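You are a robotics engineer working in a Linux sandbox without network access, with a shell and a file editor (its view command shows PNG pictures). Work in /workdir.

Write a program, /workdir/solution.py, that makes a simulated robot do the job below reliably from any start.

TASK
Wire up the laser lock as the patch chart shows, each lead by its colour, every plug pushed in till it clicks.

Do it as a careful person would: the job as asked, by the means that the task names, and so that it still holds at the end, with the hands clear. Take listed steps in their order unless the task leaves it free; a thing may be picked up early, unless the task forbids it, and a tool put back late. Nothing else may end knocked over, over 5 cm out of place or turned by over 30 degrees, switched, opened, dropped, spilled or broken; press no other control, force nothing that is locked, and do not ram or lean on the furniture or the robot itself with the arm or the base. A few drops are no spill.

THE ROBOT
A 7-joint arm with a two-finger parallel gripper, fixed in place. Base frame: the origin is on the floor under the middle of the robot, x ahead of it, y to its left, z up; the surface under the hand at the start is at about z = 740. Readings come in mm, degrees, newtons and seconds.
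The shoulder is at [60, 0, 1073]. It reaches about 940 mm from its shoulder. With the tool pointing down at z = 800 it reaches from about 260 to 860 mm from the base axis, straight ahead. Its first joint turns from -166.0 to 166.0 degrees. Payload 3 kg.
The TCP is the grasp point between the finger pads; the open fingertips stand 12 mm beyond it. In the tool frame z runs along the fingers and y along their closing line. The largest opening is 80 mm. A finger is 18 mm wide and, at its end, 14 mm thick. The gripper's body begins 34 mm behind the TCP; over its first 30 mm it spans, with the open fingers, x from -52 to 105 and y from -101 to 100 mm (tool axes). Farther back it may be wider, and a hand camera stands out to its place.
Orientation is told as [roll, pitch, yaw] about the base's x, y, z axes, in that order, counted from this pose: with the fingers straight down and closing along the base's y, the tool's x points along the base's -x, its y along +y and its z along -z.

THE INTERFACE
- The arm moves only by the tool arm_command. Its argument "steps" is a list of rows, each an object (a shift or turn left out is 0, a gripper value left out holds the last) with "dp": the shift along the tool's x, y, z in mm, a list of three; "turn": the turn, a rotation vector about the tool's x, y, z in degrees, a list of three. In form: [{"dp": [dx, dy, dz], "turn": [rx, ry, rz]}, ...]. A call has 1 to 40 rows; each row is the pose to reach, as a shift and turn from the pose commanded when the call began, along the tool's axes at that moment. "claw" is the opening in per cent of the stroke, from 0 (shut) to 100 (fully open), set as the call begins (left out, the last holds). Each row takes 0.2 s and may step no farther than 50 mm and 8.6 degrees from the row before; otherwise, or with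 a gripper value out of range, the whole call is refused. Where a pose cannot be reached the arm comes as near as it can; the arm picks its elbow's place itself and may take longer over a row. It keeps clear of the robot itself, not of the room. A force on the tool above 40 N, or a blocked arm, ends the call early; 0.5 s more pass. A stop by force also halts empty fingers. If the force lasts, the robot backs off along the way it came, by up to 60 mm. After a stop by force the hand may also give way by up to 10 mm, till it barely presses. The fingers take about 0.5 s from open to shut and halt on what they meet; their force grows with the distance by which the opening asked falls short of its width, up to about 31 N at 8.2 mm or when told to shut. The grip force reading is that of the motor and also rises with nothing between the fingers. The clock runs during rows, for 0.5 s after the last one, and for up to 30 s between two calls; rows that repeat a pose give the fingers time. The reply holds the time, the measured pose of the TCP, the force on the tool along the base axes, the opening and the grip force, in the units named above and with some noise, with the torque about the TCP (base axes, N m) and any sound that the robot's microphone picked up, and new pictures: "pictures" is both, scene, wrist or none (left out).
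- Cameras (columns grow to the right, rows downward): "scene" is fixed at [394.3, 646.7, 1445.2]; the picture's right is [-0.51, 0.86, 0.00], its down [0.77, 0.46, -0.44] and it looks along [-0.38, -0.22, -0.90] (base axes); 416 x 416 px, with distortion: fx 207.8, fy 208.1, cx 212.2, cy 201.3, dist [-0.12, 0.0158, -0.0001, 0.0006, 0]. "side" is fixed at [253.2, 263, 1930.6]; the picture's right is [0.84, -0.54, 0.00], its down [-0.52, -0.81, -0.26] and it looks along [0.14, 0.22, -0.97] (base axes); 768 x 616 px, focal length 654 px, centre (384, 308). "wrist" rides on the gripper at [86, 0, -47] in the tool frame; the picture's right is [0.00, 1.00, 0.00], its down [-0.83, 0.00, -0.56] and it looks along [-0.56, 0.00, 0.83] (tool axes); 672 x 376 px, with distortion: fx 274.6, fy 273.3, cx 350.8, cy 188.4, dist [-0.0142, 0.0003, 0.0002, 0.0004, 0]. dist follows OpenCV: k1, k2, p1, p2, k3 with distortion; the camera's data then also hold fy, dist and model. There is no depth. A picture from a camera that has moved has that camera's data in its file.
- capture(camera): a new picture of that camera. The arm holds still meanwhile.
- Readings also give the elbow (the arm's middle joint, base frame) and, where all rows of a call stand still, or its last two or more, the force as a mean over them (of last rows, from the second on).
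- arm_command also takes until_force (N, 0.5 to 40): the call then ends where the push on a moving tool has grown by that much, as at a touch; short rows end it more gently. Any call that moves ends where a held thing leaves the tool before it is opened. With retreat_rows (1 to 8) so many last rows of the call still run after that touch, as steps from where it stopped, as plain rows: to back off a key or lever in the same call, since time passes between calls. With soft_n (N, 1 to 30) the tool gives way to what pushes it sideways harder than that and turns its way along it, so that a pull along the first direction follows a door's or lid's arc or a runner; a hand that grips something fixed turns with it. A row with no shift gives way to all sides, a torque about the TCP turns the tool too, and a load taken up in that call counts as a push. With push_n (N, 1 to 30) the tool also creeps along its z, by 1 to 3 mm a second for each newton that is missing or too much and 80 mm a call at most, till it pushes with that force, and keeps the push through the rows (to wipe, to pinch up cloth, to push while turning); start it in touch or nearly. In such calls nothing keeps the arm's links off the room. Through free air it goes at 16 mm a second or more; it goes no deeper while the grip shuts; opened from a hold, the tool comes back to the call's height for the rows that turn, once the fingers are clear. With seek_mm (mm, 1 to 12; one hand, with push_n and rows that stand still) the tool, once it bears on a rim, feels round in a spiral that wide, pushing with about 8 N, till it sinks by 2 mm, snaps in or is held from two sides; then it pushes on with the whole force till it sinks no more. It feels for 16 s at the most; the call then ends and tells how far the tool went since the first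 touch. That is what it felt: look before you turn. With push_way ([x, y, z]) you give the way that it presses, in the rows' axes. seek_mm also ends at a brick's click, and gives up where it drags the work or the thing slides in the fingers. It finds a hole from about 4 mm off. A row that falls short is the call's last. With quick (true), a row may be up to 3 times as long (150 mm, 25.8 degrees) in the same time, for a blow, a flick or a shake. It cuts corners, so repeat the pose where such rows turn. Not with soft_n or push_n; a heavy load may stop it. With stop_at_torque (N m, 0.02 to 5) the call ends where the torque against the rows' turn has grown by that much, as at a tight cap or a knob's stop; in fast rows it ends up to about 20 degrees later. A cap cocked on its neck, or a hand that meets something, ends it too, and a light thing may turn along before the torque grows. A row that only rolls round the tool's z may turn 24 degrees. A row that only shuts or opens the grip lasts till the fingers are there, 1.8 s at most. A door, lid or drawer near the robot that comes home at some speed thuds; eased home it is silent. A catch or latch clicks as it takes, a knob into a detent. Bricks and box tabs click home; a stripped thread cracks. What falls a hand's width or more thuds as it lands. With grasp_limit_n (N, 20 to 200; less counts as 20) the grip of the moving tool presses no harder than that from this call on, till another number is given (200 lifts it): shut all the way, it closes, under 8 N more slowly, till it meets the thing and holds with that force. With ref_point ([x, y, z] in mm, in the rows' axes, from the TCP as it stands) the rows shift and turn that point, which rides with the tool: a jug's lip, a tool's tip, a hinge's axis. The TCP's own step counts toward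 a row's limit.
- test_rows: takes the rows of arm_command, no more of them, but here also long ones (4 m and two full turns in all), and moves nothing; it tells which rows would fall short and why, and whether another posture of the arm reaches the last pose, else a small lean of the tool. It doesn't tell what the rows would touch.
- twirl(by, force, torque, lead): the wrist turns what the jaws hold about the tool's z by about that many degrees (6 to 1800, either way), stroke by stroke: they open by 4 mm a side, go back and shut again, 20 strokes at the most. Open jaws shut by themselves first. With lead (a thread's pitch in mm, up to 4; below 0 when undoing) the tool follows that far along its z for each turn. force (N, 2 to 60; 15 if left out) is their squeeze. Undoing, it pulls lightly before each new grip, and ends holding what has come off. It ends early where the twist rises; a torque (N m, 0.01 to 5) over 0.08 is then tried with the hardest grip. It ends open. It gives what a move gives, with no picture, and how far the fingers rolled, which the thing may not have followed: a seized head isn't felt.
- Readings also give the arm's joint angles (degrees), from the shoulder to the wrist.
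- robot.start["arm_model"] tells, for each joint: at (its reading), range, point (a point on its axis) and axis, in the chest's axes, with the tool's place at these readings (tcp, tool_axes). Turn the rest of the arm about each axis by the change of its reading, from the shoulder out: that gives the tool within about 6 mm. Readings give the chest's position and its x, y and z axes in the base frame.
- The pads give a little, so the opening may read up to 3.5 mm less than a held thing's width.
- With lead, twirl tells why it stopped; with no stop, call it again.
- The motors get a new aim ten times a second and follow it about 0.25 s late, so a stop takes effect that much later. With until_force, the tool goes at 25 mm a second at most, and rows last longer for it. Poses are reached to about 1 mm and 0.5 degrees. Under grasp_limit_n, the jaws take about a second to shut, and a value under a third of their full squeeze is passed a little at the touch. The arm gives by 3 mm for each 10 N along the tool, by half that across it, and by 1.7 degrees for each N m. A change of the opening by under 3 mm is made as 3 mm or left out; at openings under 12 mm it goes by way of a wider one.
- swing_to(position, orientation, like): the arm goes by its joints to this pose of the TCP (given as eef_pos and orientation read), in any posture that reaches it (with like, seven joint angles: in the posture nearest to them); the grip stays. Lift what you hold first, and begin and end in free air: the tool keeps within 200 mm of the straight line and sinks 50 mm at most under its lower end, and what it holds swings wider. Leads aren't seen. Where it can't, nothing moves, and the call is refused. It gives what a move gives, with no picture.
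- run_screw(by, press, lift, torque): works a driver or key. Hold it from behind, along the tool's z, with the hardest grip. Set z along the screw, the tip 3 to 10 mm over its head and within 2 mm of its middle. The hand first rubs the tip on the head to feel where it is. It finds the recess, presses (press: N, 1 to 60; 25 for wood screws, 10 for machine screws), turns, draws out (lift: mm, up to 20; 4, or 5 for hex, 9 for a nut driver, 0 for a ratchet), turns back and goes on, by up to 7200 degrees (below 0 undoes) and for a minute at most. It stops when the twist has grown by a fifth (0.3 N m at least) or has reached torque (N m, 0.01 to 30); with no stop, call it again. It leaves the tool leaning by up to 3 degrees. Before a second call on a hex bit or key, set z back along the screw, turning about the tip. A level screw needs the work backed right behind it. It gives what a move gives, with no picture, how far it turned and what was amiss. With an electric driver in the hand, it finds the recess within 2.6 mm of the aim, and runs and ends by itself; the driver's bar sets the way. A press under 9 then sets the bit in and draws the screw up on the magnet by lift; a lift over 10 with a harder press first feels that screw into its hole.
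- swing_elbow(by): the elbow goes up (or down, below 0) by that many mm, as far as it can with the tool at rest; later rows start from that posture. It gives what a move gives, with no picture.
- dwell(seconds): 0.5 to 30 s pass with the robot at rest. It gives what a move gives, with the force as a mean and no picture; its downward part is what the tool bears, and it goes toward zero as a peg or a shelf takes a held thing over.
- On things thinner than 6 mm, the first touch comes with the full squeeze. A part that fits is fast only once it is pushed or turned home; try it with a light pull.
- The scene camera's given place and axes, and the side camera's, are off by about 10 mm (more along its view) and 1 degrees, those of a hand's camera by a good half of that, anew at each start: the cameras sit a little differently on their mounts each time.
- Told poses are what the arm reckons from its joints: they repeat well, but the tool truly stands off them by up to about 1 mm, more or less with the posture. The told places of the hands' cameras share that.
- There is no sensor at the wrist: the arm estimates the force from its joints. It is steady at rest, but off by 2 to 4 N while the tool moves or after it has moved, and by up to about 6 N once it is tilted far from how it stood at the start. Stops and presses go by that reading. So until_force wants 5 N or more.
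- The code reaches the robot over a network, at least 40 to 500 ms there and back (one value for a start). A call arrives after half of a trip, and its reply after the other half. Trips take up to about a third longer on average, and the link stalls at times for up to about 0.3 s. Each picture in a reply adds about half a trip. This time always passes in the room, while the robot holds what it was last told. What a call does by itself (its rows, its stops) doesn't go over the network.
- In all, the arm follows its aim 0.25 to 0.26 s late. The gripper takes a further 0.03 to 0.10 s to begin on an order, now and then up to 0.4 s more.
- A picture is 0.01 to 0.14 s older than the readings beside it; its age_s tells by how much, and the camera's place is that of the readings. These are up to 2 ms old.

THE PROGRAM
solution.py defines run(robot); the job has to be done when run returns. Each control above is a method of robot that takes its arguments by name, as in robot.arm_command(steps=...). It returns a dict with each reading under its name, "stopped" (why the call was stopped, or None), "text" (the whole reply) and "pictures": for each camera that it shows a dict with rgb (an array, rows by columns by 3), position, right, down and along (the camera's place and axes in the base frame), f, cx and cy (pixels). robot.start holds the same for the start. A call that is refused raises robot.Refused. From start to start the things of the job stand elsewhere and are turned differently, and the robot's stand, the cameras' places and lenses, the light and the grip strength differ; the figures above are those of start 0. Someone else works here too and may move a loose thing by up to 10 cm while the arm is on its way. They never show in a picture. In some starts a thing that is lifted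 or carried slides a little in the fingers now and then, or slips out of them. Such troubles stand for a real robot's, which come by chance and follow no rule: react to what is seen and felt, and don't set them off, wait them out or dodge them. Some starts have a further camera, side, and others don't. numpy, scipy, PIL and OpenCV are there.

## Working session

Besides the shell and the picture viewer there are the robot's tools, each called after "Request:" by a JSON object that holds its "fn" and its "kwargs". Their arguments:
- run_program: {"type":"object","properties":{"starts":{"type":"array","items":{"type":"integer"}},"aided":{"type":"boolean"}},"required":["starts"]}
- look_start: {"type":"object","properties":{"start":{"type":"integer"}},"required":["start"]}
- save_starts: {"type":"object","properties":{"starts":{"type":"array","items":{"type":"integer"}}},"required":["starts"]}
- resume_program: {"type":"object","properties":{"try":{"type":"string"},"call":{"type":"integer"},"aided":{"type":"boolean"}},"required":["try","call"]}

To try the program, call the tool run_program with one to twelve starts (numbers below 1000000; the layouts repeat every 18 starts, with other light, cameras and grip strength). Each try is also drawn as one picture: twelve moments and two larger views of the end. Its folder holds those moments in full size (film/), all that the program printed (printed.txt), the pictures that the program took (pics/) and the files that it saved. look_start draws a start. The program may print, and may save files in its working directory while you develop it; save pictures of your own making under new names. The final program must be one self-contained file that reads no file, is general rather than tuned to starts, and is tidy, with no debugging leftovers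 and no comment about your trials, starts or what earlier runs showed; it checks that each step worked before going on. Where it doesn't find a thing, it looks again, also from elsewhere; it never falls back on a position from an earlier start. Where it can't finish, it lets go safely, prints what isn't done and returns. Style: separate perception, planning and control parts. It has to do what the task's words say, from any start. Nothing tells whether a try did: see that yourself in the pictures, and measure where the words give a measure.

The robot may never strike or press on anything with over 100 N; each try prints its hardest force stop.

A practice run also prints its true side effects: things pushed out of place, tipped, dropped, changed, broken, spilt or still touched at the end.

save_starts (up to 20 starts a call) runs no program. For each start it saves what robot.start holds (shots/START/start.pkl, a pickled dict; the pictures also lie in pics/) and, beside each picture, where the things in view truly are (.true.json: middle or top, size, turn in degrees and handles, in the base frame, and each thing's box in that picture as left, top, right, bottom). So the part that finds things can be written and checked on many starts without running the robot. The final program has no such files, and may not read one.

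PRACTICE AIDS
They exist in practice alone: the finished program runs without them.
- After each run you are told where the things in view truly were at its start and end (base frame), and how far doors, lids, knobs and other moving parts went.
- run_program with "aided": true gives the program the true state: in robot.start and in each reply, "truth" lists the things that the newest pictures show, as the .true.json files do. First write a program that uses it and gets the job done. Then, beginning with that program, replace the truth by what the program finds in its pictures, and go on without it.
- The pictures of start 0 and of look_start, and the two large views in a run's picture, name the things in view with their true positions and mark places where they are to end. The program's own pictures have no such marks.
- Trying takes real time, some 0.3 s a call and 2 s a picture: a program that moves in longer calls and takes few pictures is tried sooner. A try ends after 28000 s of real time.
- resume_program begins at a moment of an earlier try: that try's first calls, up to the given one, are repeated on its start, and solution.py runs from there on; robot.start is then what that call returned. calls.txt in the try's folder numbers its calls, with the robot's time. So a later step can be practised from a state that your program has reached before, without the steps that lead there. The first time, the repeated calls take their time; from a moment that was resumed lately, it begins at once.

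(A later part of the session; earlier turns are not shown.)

```bash
cd /workdir; cat src/00_head.py src/50_arm.py src/60_job.py
```

```text
"""Wire up the laser lock: eight coloured leads into the sixteen sockets of two boxes.

Apart from the first search for the boxes, everything is reckoned in the bench frame:
u runs along the front panels from the first socket, v runs into the panels and h is the
height over the table, all in mm.  A hand pose is [u, v, h, yaw, tilt, roll]: yaw is the
heading of the hand (90 faces the panels) and tilt leans the fingers toward that heading.
"""
from collections import namedtuple
from functools import lru_cache, partial
from itertools import islice, product

import cv2
import numpy as np
from scipy import fft
from scipy.optimize import least_squares
from scipy.spatial import KDTree
from scipy.spatial.transform import Rotation

# ======================================================================================
# The job and the shapes of its parts
# ======================================================================================

SOCKETS = {                                     # name: place along the panels
    "DETECTOR OUT": 0, "DETECTOR MON": 40, "SCOPE X": 93, "SCOPE Y": 133,
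    "MIXER SIG": 186, "MIXER MON": 226, "MIXER REF": 266, "MIXER ERR": 306,
    "CLOCK REF": 390, "CLOCK MOD": 430, "SERVO IN": 483, "SERVO FAST": 523,
    "SERVO SLOW": 563, "LASER MOD": 616, "LASER CUR": 656, "LASER PZT": 696}
CHART = {
    "red": ("DETECTOR OUT", "MIXER SIG"), "yellow": ("DETECTOR MON", "SCOPE X"),
    "green": ("MIXER MON", "SCOPE Y"), "white": ("CLOCK REF", "MIXER REF"),
    "blue": ("MIXER ERR", "SERVO IN"), "purple": ("CLOCK MOD", "LASER MOD"),
    "orange": ("SERVO FAST", "LASER CUR"), "black": ("SERVO SLOW", "LASER PZT")}
COLOURS = list(CHART)
PAIRS = {colour: [list(SOCKETS).index(name) for name in names] for colour, names in CHART.items()}
SOCKET_U = np.array(list(SOCKETS.values()), float)
SOCKET_H = 39.9
BOXES = np.array([[-36, -2, 0], [732, 134, 105]], float)    # corners of both boxes together
SHOULDER_H = 333                                # the robot's foot is about level with the table

# A plug's axis is measured from the line between its coloured body and its metal sleeve.
PLUG_R = 6.5
BOOT, BODY = (-24, -16, 2.5, 3.5), (-16, 0, PLUG_R, PLUG_R)     # from, to, radius, radius
SLEEVE, PIN = (0, 12, 5.6, 5.6), (12, 22, 2.4, 2.4)
SEATED = 12.5                                   # that line's distance from the panel when home


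# ======================================================================================
# Geometry
# ======================================================================================

UP = np.array([0.0, 0.0, 1.0])
FINGERS_DOWN = np.diag([-1.0, 1.0, -1.0])


def heading(yaw, pitch=0.0):
    """Unit vector with this yaw and pitch in degrees."""
    a, b = np.radians([yaw, pitch])
    return np.array([np.cos(a) * np.cos(b), np.sin(a) * np.cos(b), np.sin(b)])


def bearing(vector):
    return np.degrees(np.arctan2(vector[1], vector[0]))


def near_angle(angle, reference):
    """The same angle, within half a turn of the reference."""
    return reference + (angle - reference + 180) % 360 - 180


def hand_axes(pose):
    """Tool axes (as columns) of one hand pose or of many."""
    angles = np.asarray(pose)[..., 3:] * [1, -1, 1]
    return Rotation.from_euler("ZYX", angles, degrees=True).as_matrix() @ FINGERS_DOWN


def hand_pose(position, axes, yaw=90.0):
    """The pose with these tool axes whose yaw is nearest to the given one."""
    z, y, x = Rotation.from_matrix(axes @ FINGERS_DOWN).as_euler("ZYX", degrees=True)
    return np.array([*position, near_angle(z, yaw), -y, x])


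def shifted(pose, by):
    return np.r_[pose[:3] + by, pose[3:]]


def at_height(pose, h):
    return np.r_[pose[:2], h, pose[3:]]


def spread(corners, step=40.0, turn=7.0, ramp=1):
    """Poses along a polyline at most a step and a turn apart, easing in and out over `ramp` of them."""
    corners = np.asarray(corners, float)
    legs = np.diff(corners, axis=0)
    cost = np.maximum(np.linalg.norm(legs[:, :3], axis=1) / step, np.linalg.norm(legs[:, 3:], axis=1) / turn)
    marks = np.r_[0, np.cumsum(cost + 1e-6)]
    n = int(np.ceil(marks[-1])) + ramp - 1
    speed = np.minimum(np.minimum(np.arange(n) + 1, n - np.arange(n)), ramp)
    done = np.cumsum(speed) / speed.sum() * marks[-1]
    return np.stack([np.interp(done, marks, column) for column in corners.T], axis=1)


def box_distance(points, box):
    """Signed distance from points to an upright box given by two corners."""
    out = np.maximum(box[0] - points, points - box[1])
    return np.linalg.norm(np.maximum(out, 0), axis=-1) + np.minimum(out.max(axis=-1), 0)


def orthonormal(matrix):
    u, _, vt = np.linalg.svd(matrix)
    return u @ vt


class Frame:
    """A level frame, placed in the robot's base frame."""

    def __init__(self, origin=(0, 0, 0), yaw=0.0):
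        self.origin, self.yaw = np.array(origin, float), yaw
        self.axes = Rotation.from_euler("z", yaw, degrees=True).as_matrix()

    def local(self, points):
        return (np.asarray(points) - self.origin) @ self.axes

    def base(self, points):
        return np.asarray(points) @ self.axes.T + self.origin


# ======================================================================================
# Control: the arm
# ======================================================================================

class Trouble(Exception):
    """A step did not work out; the caller looks again and tries something else."""


class Arm:
    """Moves the hand through poses given in a frame."""

    SAFE_H = 250

    def __init__(self, robot):
        self.robot, self.reply, self.opening = robot, robot.start, 80.0
        self.frame = self.kinematics = self.pose = None
        self.pops = 0                           # how often a plug was heard coming out of a socket
        self.use_frame(Frame())

    def use_frame(self, frame):
        self.frame, self.kinematics = frame, Kinematics(self.robot.start, frame)
        self.pose = self._measured(90)
        self.pose[3] = self.kinematics.wrist_yaw(self.pose[3], self.pose)

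    def _measured(self, yaw):
        axes = Rotation.from_euler("xyz", self.reply["orientation"], degrees=True).as_matrix() @ FINGERS_DOWN
        return hand_pose(self.frame.local(self.reply["eef_pos"]), self.frame.axes.T @ axes, yaw)

    @property
    def joints(self):
        return np.array(self.reply["joint angles"], float)

    @property
    def width(self):
        return self.reply["width"]

    @property
    def force(self):
        return np.array(self.reply["contact_force"]) @ self.frame.axes

    @property
    def holding(self):
        """Whether the fingers are shut on something as thick as a plug."""
        return self.opening == 0 and 9 < self.width < 13.6

    def heard(self, sound):
        return sound in str(self.reply.get("heard"))

    def picture(self):
        """A picture from the hand camera, once the hand has come to rest."""
        self.move(self.pose, pictures="wrist")
        return self.reply["pictures"]["wrist"]

    def _settle(self, reply, goal, slack=5.0):
        """Note where a call has left the hand; tell whether that is its goal."""
        self.reply = reply
        self.pose = self._measured((goal[3] + self.pose[3]) / 2 if reply["stopped"] else goal[3])
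        self.pops += str(reply.get("heard")).count("pop")
        miss = self.pose - goal
        return not reply["stopped"] and np.linalg.norm(miss[:3]) < slack and np.abs(miss[3:]).max() < 0.6 * slack

    def move(self, *corners, step=40.0, turn=7.0, ramp=1, rest=0, opening=None, slack=5.0, **options):
        """Go through these poses and rest for some rows; tell whether the hand arrived."""
        poses = spread([self.pose, *corners], step, turn, ramp)
        poses = np.vstack([poses] + [poses[-1]] * rest)
        if opening is not None:
            self.opening, options["claw"] = opening, opening / 0.8
        while len(poses):
            count = min(40, np.argmax(np.r_[np.abs(poses[:, 3] - self.pose[3]) > 165, True]))
            part, poses = poses[:count], poses[count:]
            axes = hand_axes(self.pose)
            turns = Rotation.from_matrix(axes.T @ hand_axes(part)).as_rotvec(degrees=True)
            rows = [{"dp": shift.tolist(), "turn": turned.tolist()}
                    for shift, turned in zip((part[:, :3] - self.pose[:3]) @ axes, turns)]
            if not self._settle(self.robot.arm_command(steps=rows, **options), part[-1], slack):
                return False
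        return True

    def grip(self, opening):
        self.move(self.pose, rest=2, opening=opening)

    def swing(self, pose, posture):
        axes = self.frame.axes @ hand_axes(pose) @ FINGERS_DOWN
        try:
            reply = self.robot.swing_to(position=self.frame.base(pose[:3]).tolist(), like=posture.tolist(),
                                        orientation=Rotation.from_matrix(axes).as_euler("xyz", degrees=True).tolist())
        except self.robot.Refused:
            return False
        return self._settle(reply, pose)

    def _swing_is_clear(self, posture):
        tcp, axes, _, _ = self.kinematics.forward(np.linspace(self.joints, posture, 24))
        return room_to_boxes(tcp, axes, self.opening) > 25 and room_to_table(tcp, axes, self.opening) > 65

    def travel(self, pose, posture=None):
        """Bring the empty hand to a pose in free air, over the top where the direct swing isn't clear."""
        if posture is None:
            posture, ease = self.kinematics.best_posture([pose, pose], self.joints)
            if ease < 2:
                raise Trouble("a pose is out of reach")
        if self._swing_is_clear(posture) and self.swing(pose, posture):
            return
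        above = at_height(pose, max(pose[2], self.SAFE_H))
        posture = self.kinematics.follow(posture[None], spread([pose, above]))[0][0]
        self.move(at_height(self.pose, max(self.pose[2], self.SAFE_H)))
        if not (self._swing_is_clear(posture) and self.swing(above, posture)):
            middle = np.array([*(self.kinematics.shoulder[:2] + [0, 400]), 350, 90, 0, 0])
            if not (self.swing(middle, self.kinematics.best_posture([middle, middle])[0]) and self.swing(above, posture)):
                raise Trouble("the arm found no way to a pose")
        if pose[2] < above[2] and not self.move(pose):
            raise Trouble("the arm fell short of a pose")


# ======================================================================================
# Control: the job
# ======================================================================================

class Job:
    """Looks, plans and acts, one plug at a time, till every socket is filled."""

    ROUNDS = 70

    def __init__(self, robot):
        self.robot, self.arm = robot, Arm(robot)
        self.calibration = self.planner = None
        self.overviews = []                     # the table views of the last survey
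        self.far_plugs = {}                     # where the loose plug of a half-plugged lead should lie
        self.unsure = set()                     # filled sockets whose plugs may have been tugged

    # ---- finding the boxes

    def find_bench(self):
        """Find the boxes roughly from afar, then measure the sockets with the hand camera."""
        table_z = self.robot.start["chest position"][2] - SHOULDER_H
        fixed = [name for name in self.robot.start["pictures"] if name != "wrist"]
        pictures = [self.robot.start["pictures"][name] for name in fixed]
        for azimuth, margin in ((None, 0.1), (45, 0.08), (0, 0.06), (90, 0.04), (-45, 0.02), (135, 0), (-90, 0)):
            if azimuth is not None:
                self.arm.use_frame(Frame())
                pose = np.array([*(self.arm.kinematics.shoulder + 430 * heading(azimuth) + 150 * UP), azimuth, -5, 0])
                self.arm.swing(pose, self.arm.kinematics.best_posture([pose, pose])[0])
                pictures = [self.arm.picture()] + [self.robot.capture(camera=name)["pictures"][name] for name in fixed]
            guesses = guess_benches([View(picture, Frame()) for picture in pictures], table_z)
            sure = guesses and guesses[0][0] > max([0.3] + [score + margin for score, _ in guesses[1:]])
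            if sure and self.calibrate(guesses[0][1]):
                self.planner = Planner(self.arm.kinematics, self.calibration.sockets)
                return
        raise Trouble("the sockets were not found")

    def pictures_from(self, poses):
        """Pictures from those of these poses that the arm can take."""
        for pose in poses:
            try:
                self.arm.travel(np.array(pose, float))
            except Trouble:
                continue
            yield self.arm.picture()

    def calibrate(self, frame):
        self.arm.use_frame(frame)
        pictures = list(self.pictures_from([u, -130, 180, 90, 0, 0] for u in (170, 500)))
        frame = match_socket_row([View(picture, frame) for picture in pictures], frame)
        if frame is None:
            return False
        self.calibration = Calibration(frame)
        self.calibration.add(pictures)
        self.arm.use_frame(self.calibration.frame)
        for picture in self.pictures_from(socket_view_poses()):
            self.calibration.add([picture])
        sound = self.calibration.finish()
        self.arm.use_frame(self.calibration.frame)
        return sound

    # ---- looking at the leads

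    def table_view(self, picture):
        return TableView(self.calibration.view(picture), self.arm.pose, self.arm.width,
                         self.calibration.sockets[sorted(self.planner.filled)])

    def loose_colours(self):
        return [colour for colour in COLOURS if len(self.planner.filled_of(colour)) < 2]

    def survey(self, spots, height=290):
        """Look down on these spots of the table and note the plugs and cords there."""
        if self.arm.opening < 70:
            self.arm.move(self.arm.pose, opening=80)
        poses = [overhead_pose(self.arm.kinematics, np.array([*spot, 0.0]), height) for spot in spots]
        views = [self.table_view(picture) for picture in self.pictures_from(pose for pose in poses if pose is not None)]
        self.overviews = views
        self.planner.plugs = distinct([plug for view in views for colour in self.loose_colours()
                                       for plug in find_plugs(view, colour)])
        self.planner.cords = {colour: KDTree(np.vstack([view.cord(colour) for view in views] + [np.zeros((0, 2))]))
                              for colour in COLOURS}

    def survey_table(self, again):
        """Look over the whole table; when looking again, from other places."""
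        places = (-20, 340, 700) if not again else np.array([-90, 170, 440, 720]) + (again * 37) % 90
        places = sorted(places, reverse=bool(self.arm.pose[0] > 340))
        self.survey([(u, -105 - 25 * (again % 3)) for u in places])

    def find_again(self, plug):
        """From over a plug, find it and its neighbours anew; gives that view and the plug."""
        view = self.table_view(self.arm.picture())
        near = distinct([found for colour in self.loose_colours() for found in find_plugs(view, colour)])
        seen = [found for found in near if found.colour == plug.colour and np.linalg.norm(found.at - plug.at) < 25
                and abs(near_angle(found.yaw - plug.yaw, 0)) < 35]
        if not seen:
            raise Trouble(f"the {plug.colour} plug is not where it was")
        self.planner.plugs = near + [old for old in self.planner.plugs if all(
            new.colour != old.colour or np.linalg.norm(new.at - old.at) > 25 for new in near)]
        return view, seen[0]

    # ---- handling plugs

    def grasp_for(self, plug, carry):
        grasp = self.planner.grasp(plug, backward=carry.socket is None)
        if grasp is None:
            raise Trouble(f"no room for the hand at the {plug.colour} plug")
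        grasp[3] = near_angle(grasp[3], self.arm.pose[3])
        return grasp

    def pick(self, carry):
        """Take a plug from the table; gives how much lower than usual it sits in the fingers."""
        arm = self.arm
        self.planner.note_setback("grasp", carry.plug)
        arm.travel(hover_poses(carry.grasp)[0], carry.posture)
        high, plug = self.find_again(carry.plug)
        grasp = self.grasp_for(plug, carry)
        arm.move(at_height(grasp, 130), opening=GRIP_OPENING)
        if not arm.move(hover_poses(grasp)[1], rest=1, pictures="wrist"):
            raise Trouble("the hand met something on its way down")
        low = self.table_view(arm.reply["pictures"]["wrist"])
        unmoved = np.linalg.norm(plug.at - carry.plug.at) < 7
        over = sorted(self.overviews, key=lambda view: np.linalg.norm(view.view.eye - plug.at))[:int(unmoved)]
        plug = measure_plug([high, low] + over, plug)
        print("  measured", plug.colour, plug.at.round(1), round(plug.yaw), round(plug.pitch, 1), round(plug.quality, 2), unmoved)
        if plug.quality < 0.15:
            raise Trouble(f"the {plug.colour} plug has moved or is covered")
        if plug.at[2] < PLUG_R + 1.2 and abs(plug.pitch) < 4:
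            plug = plug._replace(at=np.r_[plug.at[:2], PLUG_R], pitch=0.0)
        grasp = self.grasp_for(plug, carry)
        arm.move(shifted(grasp, 16 * UP), rest=1)
        if not arm.move(grasp, step=3, until_force=10) and arm.pose[2] > grasp[2] + 1.5:
            raise Trouble("the fingers came down on something")
        arm.grip(0)
        print("  gripped", arm.width, grasp[2].round(1), (arm.pose - grasp).round(1), arm.force.round(1))
        if not arm.holding:
            raise Trouble(f"the fingers did not close on the {plug.colour} plug alone")
        self.planner.setbacks.pop()
        return arm.pose[2] - grip_pose(plug.at, plug.yaw, plug.pitch)[2]

    def carry_along(self, *corners, slack=30.0, **options):
        arrived = self.arm.move(*corners, slack=slack, **options)
        if not self.arm.holding:
            raise Trouble("the plug slipped out of the fingers")
        if not arrived:
            raise Trouble("the arm did not get through with the plug")

    def push_in(self, socket, rise):
        """Push the held plug into a socket till it clicks, trying a little higher and lower."""
        arm, planner = self.arm, self.planner
        for offset in (0, 2, -2, 4, -4):
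            self.carry_along(planner.at_socket(socket, 16, rise + offset), rest=1, slack=4, pictures="wrist")
            arm.move(planner.at_socket(socket, 12, rise + offset), planner.at_socket(socket, -6, rise + offset),
                     step=2, until_force=24)
            print("  push", socket, offset, round(rise, 1), arm.reply.get("heard"), (arm.pose - planner.at_socket(socket, 0, rise))[:3].round(1), arm.force.round(1), arm.width)
            if arm.heard("snap"):
                return
            self.carry_along(planner.at_socket(socket, 16, rise + offset), step=8)
        raise Trouble(f"the plug did not click into {list(SOCKETS)[socket]}")

    def put_down(self, carry):
        """Lay a plug that is still in the hand back on the table, so that it can be taken anew."""
        arm = self.arm
        if arm.pose[2] < 100 and arm.pose[1] > -70:
            arm.move(shifted(arm.pose, [0, -20, 0]), shifted(arm.pose, [0, -50, 70]), step=15)
        if carry.far_plug is None:
            arm.move(*carry.path[2::-1], step=25, slack=30)
        else:
            onward = np.sign(arm.pose[0] - carry.far_plug.at[0])
            spot = grip_pose(carry.far_plug.at + [300 * onward, 0, 25], 90 - 70 * onward)
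            spot[1] = -185
            arm.move(at_height(spot, 150), spot, step=25, slack=30)
        arm.move(at_height(arm.pose, 17), step=4, until_force=8)

    def let_go(self):
        """Open the fingers a little and take the hand straight up."""
        arm = self.arm
        arm.grip(max(GRIP_OPENING + 2, arm.width + 6) if arm.width < 70 else 80)
        back = np.array([0, -12 if arm.pose[1] > -60 else 0, 0])
        if arm.pose[2] < 150:
            arm.move(shifted(arm.pose, 22 * UP + back / 2), at_height(shifted(arm.pose, back), 150))

    def deliver(self, carry, rise):
        """Carry the held plug along its path and push it home, or set it down if it has no socket."""
        arm, colour = self.arm, carry.plug.colour
        try:
            if carry.far_plug is None:
                self.carry_along(*carry.path, step=25, ramp=2)
            else:
                self.carry_along(*carry.path[:2], step=22, ramp=6)
                self.carry_along(carry.path[2], step=30, ramp=6, rest=6)
                self.carry_along(*carry.path[3:], step=18, ramp=2)
            if carry.socket is None:
                arm.move(shifted(arm.pose, -15 * UP), step=4, until_force=8)
            else:
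                self.push_in(carry.socket, rise)
                self.planner.filled.add(carry.socket)
                self.far_plugs[colour] = carry.far_plug
                print(f"{colour} plug clicked into {list(SOCKETS)[carry.socket]}", arm.reply["time_s"])
        except Trouble:
            if arm.holding:
                self.put_down(carry)
            raise
        self.let_go()

    def take_seated(self, socket, posture=None):
        """Shut the fingers on the plug in a socket; tell whether there is one."""
        arm, home = self.arm, self.planner.at_socket(socket, 0, -0.6)
        over = shifted(home, [0, -6, 30])
        if posture is not None or abs(arm.pose[0] - home[0]) > 100 or abs(arm.pose[3] - 90) > 10:
            arm.travel(hover_poses(home)[0], posture)
        arm.move(at_height(over, 120), over, opening=GRIP_OPENING)
        if not arm.move(home, step=4, until_force=10):
            raise Trouble(f"the fingers came down on something at {list(SOCKETS)[socket]}")
        arm.grip(0)
        if not arm.holding:
            self.planner.filled.discard(socket)
        return arm.holding

    def press_home(self, socket):
        """Make sure by feel that a socket holds its plug, all the way in."""
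        if self.take_seated(socket):
            self.arm.move(self.planner.at_socket(socket, -8, -0.6), step=2, until_force=20)
        print("  pressed", socket, self.arm.width, self.arm.reply.get("heard"), (self.arm.pose - self.planner.at_socket(socket))[:3].round(1))
        self.unsure.discard(socket)
        self.let_go()

    def lay_anew(self, colour):
        """Pull a half-plugged lead out again and lay it so that its loose plug lands somewhere better."""
        arm, planner = self.arm, self.planner
        socket, = planner.filled_of(colour)
        if self.far_plugs.get(colour) is not None:
            planner.note_setback("landing", self.far_plugs[colour])
        drawn = planner.at_socket(socket, 22, -0.6)
        carry = planner.first_carry(Plug(colour, seated_plug(planner.sockets[socket]), 90.0, 0.0, 1.0), drawn)
        if carry is None:
            raise Trouble(f"no other way to lay the {colour} lead")
        if not self.take_seated(socket, carry.posture):
            raise Trouble(f"the {colour} plug was not in its socket")
        pops = arm.pops
        arm.move(drawn, step=2)
        arm.pops = pops
        print("  pulled", arm.reply.get("heard"), arm.width, arm.reply["stopped"])
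        if arm.holding:
            planner.filled.discard(socket)
        else:
            arm.pops += 1
        self.deliver(carry, 0.0)

    def rake(self, rake):
        """Draw a plug away from the panel with a fingertip."""
        arm, planner = self.arm, self.planner
        planner.note_setback("rake", rake.plug)
        arm.travel(hover_poses(rake.start)[0], rake.posture)
        _, plug = self.find_again(rake.plug)
        rake = planner.rake(plug)
        if rake is None:
            raise Trouble(f"no room for a finger behind the {plug.colour} plug")
        arm.move(at_height(rake.start, 130), opening=rake.opening)
        arm.move(shifted(rake.start, 16 * UP), step=25, rest=1)
        arm.move(rake.start, step=3, until_force=8)
        print("  rake", plug.colour, plug.at.round(), round(plug.yaw), rake.opening, rake.start.round(), rake.stroke[1][:2].round(), (arm.pose - rake.start)[:3].round(1))
        stuck = max(0.0, arm.pose[2] - rake.start[2])
        arm.move(*[shifted(pose, stuck * UP) for pose in rake.stroke], step=5, turn=2, until_force=12)
        arm.move(shifted(arm.pose, [0, 6, 0]), shifted(arm.pose, [0, 14, 25]), at_height(arm.pose, 150))

    # ---- the whole

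    def finish_lead(self, colour):
        """Put the second plug of a lead in."""
        far = self.far_plugs.get(colour)
        for again in range(0 if far is None else -1, 2):
            if again < 0:
                self.survey([(far.at[0], -150)])
            else:
                self.survey_table(again)
            loose = [plug for plug in self.planner.plugs if plug.colour == colour]
            if loose:
                break
        print("  far plug", None if far is None else far.at[:2].round(), [(p.at[:2].round(), round(p.yaw), round(p.quality, 2)) for p in loose])
        carry = self.planner.second_carry(loose[0]) if loose else None
        if carry is None:
            self.lay_anew(colour)
        else:
            self.deliver(carry, self.pick(carry))

    def start_lead(self, again):
        """Put the first plug of a loose lead in, or make room for that."""
        self.survey_table(again)
        move = self.planner.next_move()
        note("plan", (self.planner.plugs, move, set(self.planner.filled)))
        if move is None:
            raise Trouble("no plug can be taken")
        if isinstance(move, Rake):
            self.rake(move)
            return
        if move.socket is None:
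            self.planner.note_setback("turn", move.plug)
        self.deliver(move, self.pick(move))

    def inspect(self):
        """Look along the panels, and feel at every socket that ought to be filled but shows its hole."""
        if self.arm.opening < 70:
            self.arm.move(self.arm.pose, opening=80)
        places = sorted((60, 240, 440, 620), reverse=bool(self.arm.pose[0] > 340))
        pictures = self.pictures_from([u, -110, 170, 90, 0, 0] for u in places)
        holes = set().union(*map(self.calibration.open_sockets, pictures))
        print("  holes", sorted(holes), "missed", sorted(set(range(16)) - holes - self.planner.filled))
        for socket in sorted(holes & self.planner.filled):
            self.press_home(socket)

    def step(self, again):
        """Do the next thing that is needed; tell whether all is done."""
        filled = self.planner.filled
        half = [colour for colour in COLOURS if len(self.planner.filled_of(colour)) == 1]
        if self.arm.pops:
            print("a plug was heard coming out")
            self.arm.pops, self.unsure = 0, set(filled)
            self.inspect()
        elif half:
            self.finish_lead(half[again % len(half)])
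        elif len(filled) < len(SOCKETS):
            self.start_lead(again)
        elif self.unsure:
            for socket in sorted(self.unsure):
                self.press_home(socket)
        else:
            self.inspect()
            return len(filled) == len(SOCKETS)
        return False

    def wire(self):
        failures = 0
        for _ in range(self.ROUNDS):
            try:
                if failures > 7 or self.step(failures):
                    break
                failures = 0
            except Trouble as trouble:
                print(f"trying again: {trouble}", self.arm.reply["time_s"])
                failures += 1
                self.let_go()


def run(robot):
    job = Job(robot)
    job.find_bench()
    c = job.calibration
    note('cal', (c.frame.origin, c.frame.yaw, c.mount, c.sockets))
    print('cal', c.frame.origin.round(1), np.percentile(np.abs(c._errors(c.values)[:-13]), [50, 95]).round(2))
    job.wire()
    print("filled", len(job.planner.filled))
```

```bash
cd /workdir; cat src/40_plan.py src/30_kin.py
```

```text
# ======================================================================================
# Planning: grasps, carries and rakes
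# ======================================================================================

# The hand holds a plug leaning forward, so that its body clears the boxes when the plug goes in,
# and with the very tips of its fingers, so that they can pass over cords that lie beside the plug.
GRIP_TILT, GRIP_BACK, GRIP_RISE = 21.0, 10.5, 10.4      # the TCP lies behind and over the plug's origin
GRIP_OPENING = 21.0
HANG_H = 410.0                                          # at this height the far plug hangs free
MIN_EASE = 5.0
SCATTER = grid([-40, -22], [20, 0], [0, 11], 5, 5).reshape(-1, 2)       # of a plug that is laid or raked

# A carry without a socket takes its plug backward and only lays the lead down in a better place.
Carry = namedtuple("Carry", "plug socket grasp path posture cost far_plug")
Rake = namedtuple("Rake", "plug opening start stroke posture cost")


def fingertip_drop(tilt):
    """How far the fingers' lowest edge lies under the TCP."""
    return 12 * np.cos(np.radians(tilt)) + 9 * np.sin(np.radians(tilt))


def grip_pose(at, yaw, pitch=0.0):
    """The hand's pose when it holds a plug that lies so."""
    position = at - GRIP_BACK * heading(yaw, pitch) + GRIP_RISE * heading(yaw, pitch + 90)
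    return np.array([*position, yaw, GRIP_TILT + pitch, 0])


def socket_pose(socket, roll, short=0.0, rise=0.0):
    """The hand's pose, rolled about the plug, when that is `short` mm from home and held `rise` mm low."""
    pose = grip_pose(np.array([0, -SEATED - short, 0.6 + rise]), 90.0)
    turn = Rotation.from_euler("y", roll, degrees=True).as_matrix()
    return hand_pose(socket + turn @ pose[:3], turn @ hand_axes(pose))


def hover_poses(grasp):
    """Two poses over a grasp from which the hand camera sees the plug well."""
    return [at_height(shifted(grasp, -20 * heading(grasp[3])), 140), at_height(grasp, 58)]


def other_socket(socket):
    return next(sum(pair) - socket for pair in PAIRS.values() if socket in pair)


def under_loop(points, colour, margin=35):
    """Whether the loop that a lead makes between its sockets comes to lie over these points."""
    low, high = sorted(SOCKET_U[PAIRS[colour]])
    return (np.abs(points[..., 0] - (low + high) / 2) < (high - low) / 2 + margin) \
        & (points[..., 1] > 0.28 * (high - low) - 182 - margin / 3)


class Planner:
    """Chooses the next move from the plugs and cords that lie on the table and the sockets that are filled."""

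    def __init__(self, kinematics, sockets):
        self.kinematics, self.sockets = kinematics, sockets
        self.rolls = [self._roll_for(socket) for socket in sockets]
        self.plugs, self.cords, self.filled = [], {}, set()
        self.setbacks = []                      # what was tried, on which colour, and where

    # ---- what is known

    def note_setback(self, what, plug):
        self.setbacks.append((what, plug.colour, plug.at))

    def _setbacks(self, what, plug, within=30):
        return sum(kind == what and colour == plug.colour and np.linalg.norm(at - plug.at) < within
                   for kind, colour, at in self.setbacks)

    def filled_of(self, colour):
        return [socket for socket in PAIRS[colour] if socket in self.filled]

    def _covered(self, points, margin=35):
        """Whether any of these points lies under a finished lead."""
        return any(under_loop(points, colour, margin).any() for colour in COLOURS if len(self.filled_of(colour)) == 2)

    def _to_other_cords(self, points, colour):
        return np.min([tree.query(points[..., :2])[0] for other, tree in self.cords.items() if other != colour], axis=0)

    def _obstacles(self, plug, filled):
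        """All other plugs as balls, with the first stretch of cord of those that are in."""
        balls = [plug_balls(other.at, other.yaw, other.pitch) for other in self.plugs
                 if other.colour != plug.colour or np.linalg.norm(other.at - plug.at) > 25]
        for socket in self.sockets[sorted(filled)]:
            balls += [plug_balls(seated_plug(socket), 90), [[*(socket - [0, 42, 1]), 2]]]
        return np.vstack(balls + [np.zeros((0, 4))])

    def _crowding(self, spot, colour):
        """How much a plug that is aimed at this spot stands to be hemmed in or to reach the table's edge."""
        spots = spot[:2] + SCATTER
        others = np.array([other.at[:2] for other in self.plugs if other.colour != colour] + [[np.inf, 0]])
        by_plug = np.linalg.norm((spots[:, None] - others) / [55, 32], axis=2).min(axis=1) < 1
        return np.mean(6 * by_plug + 3 * (self._to_other_cords(spots, colour) < 14)
                       + 5 * (spots[:, 1] < -245) + 5 * (spots[:, 1] > -130))

    # ---- poses and paths

    def _roll_for(self, socket):
        """The least roll toward the shoulder with which the arm reaches a socket."""
        rolls = np.sign(self.kinematics.shoulder[0] - socket[0]) * np.array([0, 5, 9, 12, 15, 18])
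        eases = [self.kinematics.best_posture([socket_pose(socket, roll, short) for short in (40, -8)])[1] for roll in rolls]
        return rolls[np.argmax(np.minimum(eases, 12))]

    def at_socket(self, socket, short=0.0, rise=0.0):
        return socket_pose(self.sockets[socket], self.rolls[socket], short, rise)

    def entry_path(self, socket):
        """From over the cords in front of a socket to just before it."""
        before = self.at_socket(socket, 18)
        return [shifted(before, [0, -22, 38]), shifted(before, [0, -3, 14]), before]

    def grasp(self, plug, filled=None, backward=False):
        """The pose that takes this plug without touching anything else, or None."""
        balls = self._obstacles(plug, self.filled if filled is None else filled)
        body = plug.at - np.outer([0, 8, 16], heading(plug.yaw))
        lowest = 4.5 if self._to_other_cords(body, plug.colour).min() < 14 else 1.5
        if backward:
            plug = plug._replace(at=plug.at - 14.5 * heading(plug.yaw, plug.pitch), yaw=plug.yaw + 180, pitch=-plug.pitch)
        for twist in (0, -6, 6, -12, 12):
            pose = grip_pose(plug.at, self.kinematics.wrist_yaw(plug.yaw, plug.at), plug.pitch)
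            pose[2:4] = max(pose[2], fingertip_drop(pose[4]) + lowest), pose[3] + twist
            if room_to_boxes(pose[None, :3], hand_axes([pose]), GRIP_OPENING) > 4 and all(
                    room_to_balls(shifted(pose, rise * UP), GRIP_OPENING, balls) > 0.5 for rise in (0, 15, 30)):
                return pose
        return None

    def _feasible(self, grasp, path):
        """The posture for taking a plug and carrying it along a path, and a cost for its lack of ease."""
        poses = spread([grasp, *path])
        if room_to_boxes(poses[:, :3], hand_axes(poses), 13) < 2.5:
            return None, np.inf
        posture, ease = self.kinematics.best_posture([*hover_poses(grasp), grasp, *path])
        return (posture, max(0, 15 - ease) / 8) if ease > MIN_EASE else (None, np.inf)

    def _lifting(self, grasp, onward=-100):
        """Raise a lead till it hangs, going `onward` along the hand's heading, and end where the arm moves easily."""
        spot = grasp[:2] + onward * heading(grasp[3])[:2]
        out = np.array([spot[0], np.clip(spot[1], -220, -170)]) - self.kinematics.shoulder[:2]
        out *= np.clip(np.linalg.norm(out), 400, 660) / np.linalg.norm(out)
        return [shifted(grasp, 25 * UP), np.array([*(self.kinematics.shoulder[:2] + out), HANG_H, grasp[3], 6, 0])]

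    @staticmethod
    def _laying(landing, end, yaw):
        """Set a hanging lead's far plug down at the landing and draw the lead out toward an end pose."""
        line = np.r_[end[:2] - landing[:2], 0]
        length = np.linalg.norm(line)
        return [np.array([*(landing + line * min(1, along / length))[:2], h, yaw + turned * (end[3] - yaw), tilt, 0])
                for along, h, turned, tilt in ((53, HANG_H, 0, 6), (53, 355, 0, 6), (110, 335, 0, 6), (180, 300, 0, 6),
                                               (255, 250, 0, 8), (300, 190, 0.3, 10), (length, 135, 0.85, 15))]

    def second_path(self, grasp, socket):
        """An arch over the plug that is in, which keeps the cord off the table till its loop is set down."""
        fixed, target = self.sockets[other_socket(socket)], self.sockets[socket]
        out = grasp[:2] - fixed[:2]
        top = 50 + np.sqrt(np.clip(225 ** 2 - (target[0] - fixed[0]) ** 2, 0, 170 ** 2))
        return [shifted(grasp, 25 * UP),
                np.array([fixed[0] + 0.72 * out[0], min(0.8 * out[1], -135), 150, grasp[3], 12, 0]),
                np.array([fixed[0] + 0.3 * out[0], -130, 230, (grasp[3] + 90) / 2, 8, 0]),
                np.array([target[0], -120, top, 90, 10, 0]),
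                np.array([target[0], -105, 115, 90, 15, 0]), *self.entry_path(socket)]

    # ---- carries

    def _landings(self, colour):
        """Ways to lay a lead out from one of its sockets: cost, socket, landing and far plug, cheapest first."""
        ways = []
        for socket, side, lane in product(PAIRS[colour], (-1, 1), (185, 205, 225, 238)):
            landing = self.sockets[socket] * [1, 0, 0] + [side * np.sqrt(350 ** 2 - lane ** 2), -lane, 0]
            spot = landing + [-side * 30, 15, PLUG_R]
            if -195 < landing[0] < 880:
                far = Plug(colour, spot, self.kinematics.wrist_yaw(90 - side * 105, spot), 0.0, 1.0)
                grasps = [grip_pose(spot, far.yaw), grip_pose(spot - [side * 25, 0, 0], far.yaw - side * 20)]
                costs = [self._feasible(grasp, self.second_path(grasp, other_socket(socket)))[1] for grasp in grasps]
                crossed = side * (other_socket(socket) - socket) < 0
                cost = min(costs[0], 8) + min(costs[1], 2) + self._crowding(spot, colour) + 1.2 * crossed
                ways.append((cost + abs(lane - 205) / 80 + 2 * self._setbacks("landing", far), socket, landing, far))
        return sorted(ways, key=lambda way: way[0])

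    def first_carry(self, plug, grasp):
        """The best way to put a loose lead's plug in, with the far plug left easy to take, or None."""
        trapped = self._covered(self.cords[plug.colour].data, 0)      # then the lead is drawn out rather than peeled up
        best = None
        for cost, socket, landing, far in self._landings(plug.colour):
            entry = self.entry_path(socket)
            laying = self._laying(landing, entry[0], near_angle(bearing(entry[0][:2] - landing[:2]), 90))
            for extra, onward in ((0, 40), (1, -100)) if trapped else ((0, -100),):
                if best is None or cost + extra < best.cost:
                    path = self._lifting(grasp, onward) + laying + entry
                    posture, strain = self._feasible(grasp, path)
                    if posture is not None and (best is None or cost + extra + strain < best.cost):
                        best = Carry(plug, socket, grasp, path, posture, cost + extra + strain, far)
        return best

    def second_carry(self, plug):
        """The way to put a half-plugged lead's loose plug in, or None."""
        socket, = set(PAIRS[plug.colour]) - self.filled
        grasp = self.grasp(plug)
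        if grasp is None or self._setbacks("grasp", plug) > 1:
            return None
        path = self.second_path(grasp, socket)
        posture, cost = self._feasible(grasp, path)
        return None if posture is None else Carry(plug, socket, grasp, path, posture, cost, None)

    # ---- moves that make a lead easier to take

    def turn_about(self, plug):
        """For a plug that can only be taken backward: lay its lead out so that its other plug is easy to take."""
        grasp = self.grasp(plug, backward=True)
        if grasp is None or self._setbacks("grasp", plug) > 1 or self._setbacks("turn", plug, np.inf) > 2:
            return None
        places = [np.array([u, -lane, PLUG_R]) for u in range(-60, 500, 70) for lane in (155, 175, 195)]
        costs = [self._crowding(spot, plug.colour) + self._crowding(spot + [330, 0, 0], plug.colour) / 3 for spot in places]
        for index in np.argsort(costs)[:12]:
            far = Plug(plug.colour, places[index], 180.0, 0.0, 1.0)
            end, next_grasp = grip_pose(far.at + [300, 0, 4], 180), grip_pose(far.at, 190)
            path = self._lifting(grasp, 100) + self._laying(far.at - [30, 0, 0], end, 180) + [shifted(end, 15 * UP)]
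            posture, strain = self._feasible(grasp, path + [end])
            if posture is not None and self._feasible(next_grasp, self._lifting(next_grasp))[0] is not None:
                return Carry(plug, None, grasp, path, posture, 3 + costs[index] + strain + 5 * self._covered(plug.at), far)
        return None

    def _hooks(self, plug):
        """Ways to set a fingertip down between the panel and a plug, cheapest first: cost, opening and pose."""
        balls = self._obstacles(plug, self.filled)
        along = heading(plug.yaw)
        across = heading(near_angle(2 * (plug.yaw + 90), 180) / 2)      # square to the plug, toward the panel
        ways = sorted((abs(turn) / 60 + (opening > 0) * 0.5 + (tilt - 20) / 20 + cost, turn, tilt, opening, edge, front, gap)
                      for turn in (0, -10, 10, -20, 20, -35, 35, -50, 50, -70, 70, -90, 90) for tilt in (20, 26, 30)
                      for opening, edge in ((0, (-14, 14)), (78, (39, 53)), (78, (-53, -39)))
                      for cost, front, gap in ((0, -17, 6), (0.4, -17, 4), (1, -17, 2), (1, 0, 9), (2, 10, 9)))
        for cost, turn, tilt, opening, edge, front, gap in ways:
            pose = np.array([0, 0, 0, bearing(across) + turn, tilt, 0])
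            tip = np.array([[x, y, 12] for x in (-9, 9) for y in edge]) @ hand_axes(pose).T
            pose[:3] = plug.at + (front - (tip @ along).max()) * along + (gap - (tip @ across).min()) * across
            pose[2] = fingertip_drop(tilt) + 3
            if (pose[3] > self.kinematics.azimuth(pose) - 100 and room_to_boxes(pose[None, :3], hand_axes([pose]), opening) > 0
                    and all(room_to_balls(shifted(pose, rise * UP), opening, balls) > 0 for rise in (0, 15, 30))):
                yield cost, opening, pose

    def _strokes(self, plug):
        """Shifts that bring a plug into the open, cheapest first, with their costs."""
        others = np.array([other.at for other in self.plugs if other.colour != plug.colour]).reshape(-1, 3)
        strokes = []
        for lane, slant in product((135, 160, 185, 205), (-0.3, 0, 0.3)):
            shift = (lane + plug.at[1]) * np.array([slant, -1, 0])
            swept = plug.at - 20 * heading(plug.yaw) + np.linspace(0.1, 1, 12)[:, None] * shift
            if shift[1] < -30 and -200 < plug.at[0] + shift[0] < 880 and not self._covered(swept, 25):
                hit = np.exp(-np.sum(((others[:, None] - swept)[..., :2] / [45, 20]) ** 2, axis=2)).max(axis=1).sum()
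                ploughed = np.mean(self._to_other_cords(swept, plug.colour) < 8)
                strokes.append((2 * hit + 4 * ploughed + self._crowding(plug.at + shift, plug.colour) + abs(slant)
                                + abs(lane - 175) / 50, shift))
        checked = []
        for cost, shift in sorted(strokes, key=lambda stroke: stroke[0])[:5]:
            spot = plug.at + shift
            grasp = grip_pose(spot, self.kinematics.wrist_yaw(bearing(heading(plug.yaw) - [0, 0.5, 0]), spot))
            checked.append((cost + min(4, self._feasible(grasp, self._lifting(grasp))[1]), shift))
        return sorted(checked, key=lambda stroke: stroke[0])

    def rake(self, plug):
        """The best stroke that draws a plug away from the panel into the open, or None."""
        if abs(heading(plug.yaw)[0]) < 0.45 or self._setbacks("rake", plug) > 2 or self._setbacks("rake", plug, np.inf) > 5:
            return None
        strokes = self._strokes(plug)[:2]
        for cost, opening, start in islice(self._hooks(plug), 30 if strokes else 0):
            level = np.r_[start[:2], fingertip_drop(15) + 3, start[3], 15, 0]
            for stroke_cost, shift in strokes:
                stroke = [shifted(level, shift * min(1, 45 / -shift[1])), shifted(level, shift)]
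                poses = spread([start, *stroke], 10)
                posture, ease = self.kinematics.best_posture([*hover_poses(start), start, *stroke, at_height(stroke[1], 100)])
                if ease > MIN_EASE and room_to_boxes(poses[:, :3], hand_axes(poses), opening) > -0.5:
                    return Rake(plug, opening, start, stroke, posture, cost + stroke_cost + 2 * self._setbacks("rake", plug))
        return None

    # ---- the order of the leads

    def _takeable(self, colour):
        """The plugs of a loose lead that the hand can take and lift, with their grasps."""
        grasps = [(plug, self.grasp(plug)) for plug in self.plugs if plug.colour == colour and self._setbacks("grasp", plug) < 2]
        return [(plug, grasp) for plug, grasp in grasps
                if grasp is not None and self._feasible(grasp, self._lifting(grasp))[0] is not None]

    def _helpers(self, colour):
        moves = [way(plug) for plug in self.plugs if plug.colour == colour for way in (self.rake, self.turn_about)]
        return sorted((move for move in moves if move is not None), key=lambda move: move.cost)

    def next_move(self):
        """The next move with the loose leads: a Carry, a Rake or None.

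        The leads are taken from the table's edge inward, which clears the ground for the far plugs,
        except that none may be shut in under the loop of an earlier one.
        """
        loose = [colour for colour in COLOURS if not self.filled_of(colour) and any(p.colour == colour for p in self.plugs)]
        takeable, helpers = {colour: self._takeable(colour) for colour in loose}, lru_cache(self._helpers)

        def shut_in(colour, by):
            filled = self.filled | set(PAIRS[by])
            ends = [plug for plug, _ in takeable[colour] if not self._covered(plug.at) and self.grasp(plug, filled) is not None]
            return all(under_loop(plug.at, by) for plug in ends) and all(
                under_loop(move.plug.at - 20 * heading(move.plug.yaw), by) for move in helpers(colour)
                if move.cost < helpers(colour)[0].cost + 2) and bool(takeable[colour] or helpers(colour))

        def inwardness(colour):
            return np.mean([plug.at[1] + 230 for plug in self.plugs if plug.colour == colour]) / 20

        victims = {by: [colour for colour in loose if colour != by and shut_in(colour, by)] for by in loose}
        order = sorted((inwardness(colour) + 15 * len(victims[colour]), colour) for colour in loose)
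        best, least = None, np.inf
        for rank, colour in order:
            if rank + 1 > least:
                break
            carries = [self.first_carry(plug, grasp) for plug, grasp in takeable[colour]]
            options = [(carry.cost + 2 * self._setbacks("grasp", carry.plug) + 3 * (1 - carry.plug.quality)
                        + 8 * self._covered(carry.plug.at), carry) for carry in carries if carry is not None]
            if min([cost for cost, _ in options] + [np.inf]) > 8:
                options += [(3 + move.cost, move) for move in helpers(colour)[:1]]
            for cost, move in options:
                if rank + cost < least:
                    best, least = move, rank + cost
        if isinstance(best, Carry) and best.socket is not None:
            rescues = [move for colour in victims[best.plug.colour] for move in helpers(colour)[:1]]
            return min(rescues, key=lambda move: move.cost, default=best)
        return best


# ======================================================================================
# Planning: reach and clearance
# ======================================================================================

class Kinematics:
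    """The arm's model in a frame, for many postures at once."""

    MAST = np.array([-160.0, 165.0, 0.0])       # the post on the robot's stand, in the base frame

    def __init__(self, start, frame):
        model, chest = start["arm_model"], np.array(start["chest position"])
        self.zero, self.limits = np.array(model["at"]), np.array(model["range"]).T
        self.points = frame.local(np.array(model["point"]) + chest)
        self.axes = np.array(model["axis"]) @ frame.axes
        self.axes /= np.linalg.norm(self.axes, axis=1, keepdims=True)
        self.crosses = np.cross(np.eye(3), self.axes[:, None])
        self.tcp = frame.local(np.array(model["tcp"]) + chest)
        self.tool = frame.axes.T @ orthonormal(np.array(model["tool_axes"]).T)
        self.shoulder, self.mast, self.yaw = self.points[0], frame.local(self.MAST), frame.yaw

    def forward(self, q):
        """TCP, tool axes, joint points and joint axes for rows of joint angles."""
        angles = np.radians(q - self.zero)[..., None, None]
        turns = np.eye(3) + np.sin(angles) * self.crosses + (1 - np.cos(angles)) * (self.crosses @ self.crosses)
        turn, shift = np.tile(np.eye(3), (len(q), 1, 1)), np.zeros((len(q), 3))
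        points, axes = np.zeros((2, len(q), 7, 3))
        for i in range(7):
            points[:, i], axes[:, i] = turn @ self.points[i] + shift, turn @ self.axes[i]
            turn = turn @ turns[:, i]
            shift = points[:, i] - turn @ self.points[i]
        return turn @ self.tcp + shift, turn @ self.tool, points, axes

    def _step(self, q, position, tool, freedom=np.ones(7)):
        """One least-motion step toward a pose, and how far off (about mm) the arm was before it."""
        tcp, axes_now, points, axes = self.forward(q)
        error = np.c_[(position - tcp) / 1000, Rotation.from_matrix(tool @ axes_now.transpose(0, 2, 1)).as_rotvec()]
        jacobian = np.concatenate([np.cross(axes, tcp[:, None] - points) / 1000, axes], axis=2)
        weighted = jacobian * freedom[:, None]
        pull = np.linalg.solve(jacobian.transpose(0, 2, 1) @ weighted + 2e-5 * np.eye(6), error[..., None])
        move = np.degrees(weighted @ pull)[..., 0]
        return q + move / np.maximum(1, np.abs(move).max(axis=1, keepdims=True) / 25), \
            np.linalg.norm(error * [1000, 1000, 1000, 200, 200, 200], axis=1)

    def azimuth(self, point):
        return near_angle(bearing(point[:2] - self.shoulder[:2]), 90)

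    def wrist_yaw(self, yaw, point):
        """This heading at this point, wound the way the last joint can take it."""
        return near_angle(yaw, self.azimuth(point) + 45)

    def postures(self, pose):
        """Postures for a pose, with the elbow swung to different sides."""
        azimuth, swing = self.azimuth(pose), np.arange(-75.0, 76, 15)
        q = np.tile([azimuth + self.yaw, 25, 0, 125, 0, 45, azimuth - pose[3]], (len(swing), 1))
        q += swing[:, None] * [-0.8, 0, 1, 0, 0, 0, 0]
        tool = hand_axes(pose)
        for _ in range(14):
            q, _ = self._step(q, pose[:3], tool, np.array([1, 1, 0.02, 1, 0.5, 1, 1]))
        return q

    def follow(self, q, poses):
        """Follow poses from each of some postures: the postures at the end, and how easy each run is.

        Ease is the least room in degrees to a joint's end stop; racing joints, missed poses
        and coming close to the mast count against it.
        """
        ease = np.full(len(q), 30.0)
        for pose, tool in zip(poses, hand_axes(poses)):
            before = q
            for _ in range(3):
                q, miss = self._step(q, pose[:3], tool)
            room = np.minimum(q - self.limits[0], self.limits[1] - q).min(axis=1)
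            points = self.forward(q)[2][:, [0, 2, 3, 4, 6], :2]
            links = points[:, :-1, None] + np.diff(points, axis=1)[:, :, None] * np.linspace(0, 1, 6)[:, None]
            to_mast = np.linalg.norm(links - self.mast[:2], axis=-1).min(axis=(1, 2))
            ease = np.min([ease, room, 45 - np.abs(q - before).max(axis=1), 40 - 20 * miss, (to_mast - 95) / 2], axis=0)
        return q, ease

    def best_posture(self, corners, present=None):
        """The posture to start a path in, and its ease."""
        q = self.postures(corners[0])
        _, ease = self.follow(q, np.vstack([corners[0], spread(corners, 50, 10)]))
        cost = np.abs(q[:, 2]) / 15 + np.abs(q[:, 4]) / 15 - np.minimum(ease, 22)
        if present is not None:
            cost += np.abs(q - present).max(axis=1) / 40
        return q[cost.argmin()], ease[cost.argmin()]


def hand_parts(opening):
    """The hand as boxes in the tool's axes."""
    gap = opening / 2
    parts = [[[-22, -101, -60], [22, 101, -35]], [[-32, -104, -105], [32, 104, -50]],   # body
             [[-51, -18, -80], [-20, 18, -45]],                                         # block ahead
             [[20, -23, -90], [96, 23, -40]], [[60, -23, -90], [105, 23, -50]],         # camera behind
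             [[-50, -50, -230], [50, 50, -105]]]                                        # wrist
    for thick, z0, z1 in ((14, 2, 12), (17, -8, 2), (26, -35, -8)):                     # fingers
        parts += [[[-9, gap, z0], [9, gap + thick, z1]], [[-9, -gap - thick, z0], [9, -gap, z1]]]
    return np.array(parts, float)


@lru_cache
def hand_outline(opening):
    """Points along the edges of the hand's parts, in the tool's axes."""
    line = np.linspace(0, 1, 9)
    edges = np.vstack([np.insert(np.tile([a, b], (9, 1)).astype(float), axis, line, axis=1)
                       for axis in range(3) for a in (0, 1) for b in (0, 1)])
    return np.vstack([low + edges * (high - low) for low, high in hand_parts(opening)])


def room_to_boxes(positions, axes, opening):
    """Least distance from the hand at these places to the boxes and to the chart leaning behind them."""
    points = positions[:, None] + hand_outline(opening) @ axes.transpose(0, 2, 1)
    to_chart = np.maximum(points[..., 2] - 450, 0.45 * points[..., 2] - 0.9 * (points[..., 1] - 125))
    to_chart = np.maximum(to_chart, np.abs(points[..., 0] - 348) - 480)
    return min(box_distance(points, BOXES).min(), to_chart.min())


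def room_to_table(positions, axes, opening):
    return (positions[:, None, 2] + axes[:, 2] @ hand_outline(opening).T).min()


def room_to_balls(pose, opening, balls):
    """Least distance from the hand to balls, given as rows of middle and radius."""
    if not len(balls):
        return np.inf
    local = (balls[:, :3] - pose[:3]) @ hand_axes(pose)
    return min((box_distance(local, part) - balls[:, 3]).min() for part in hand_parts(opening))


def camera_pose(eye, target, right):
    """The hand pose that aims its camera from the eye at the target, the picture's right near `right`."""
    along = (target - eye) / np.linalg.norm(target - eye)
    right = right - along * (right @ along)
    right /= np.linalg.norm(right)
    in_tool = orthonormal(np.array([[0, 1, 0], [-0.83, 0, -0.56], [-0.56, 0, 0.83]]).T)
    axes = np.array([right, np.cross(along, right), along]).T @ in_tool.T
    return hand_pose(eye - axes @ [86, 0, -47], axes)


def overhead_pose(kinematics, target, height):
    """A reachable pose that looks at a point of the table as steeply as may be, or None."""
    homeward = -heading(kinematics.azimuth(target))
    for back in (0, 50, 100, 150, 200, 260, 320):
        for right in (heading(180), np.cross(homeward, UP)):
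            pose = camera_pose(target + height * UP + back * homeward - [0, 25, 0], target, right)
            if kinematics.best_posture([pose, pose])[1] > 8 and room_to_boxes(pose[None, :3], hand_axes([pose]), 80) > 25:
                return pose
    return None


def socket_view_poses():
    """Poses that show the sockets from many sides, as the fit of the camera's mount needs."""
    for u in (70, 250, 450, 630):
        for yaw, tilt, roll, reach in ((122, 12, -16, 115), (90, 21, 0, 80), (58, 26, 16, 115)):
            position = [u, 0, 0] - reach * heading(yaw) + (85 + abs(roll)) * UP
            yield np.array([*position, yaw, tilt, roll])
```

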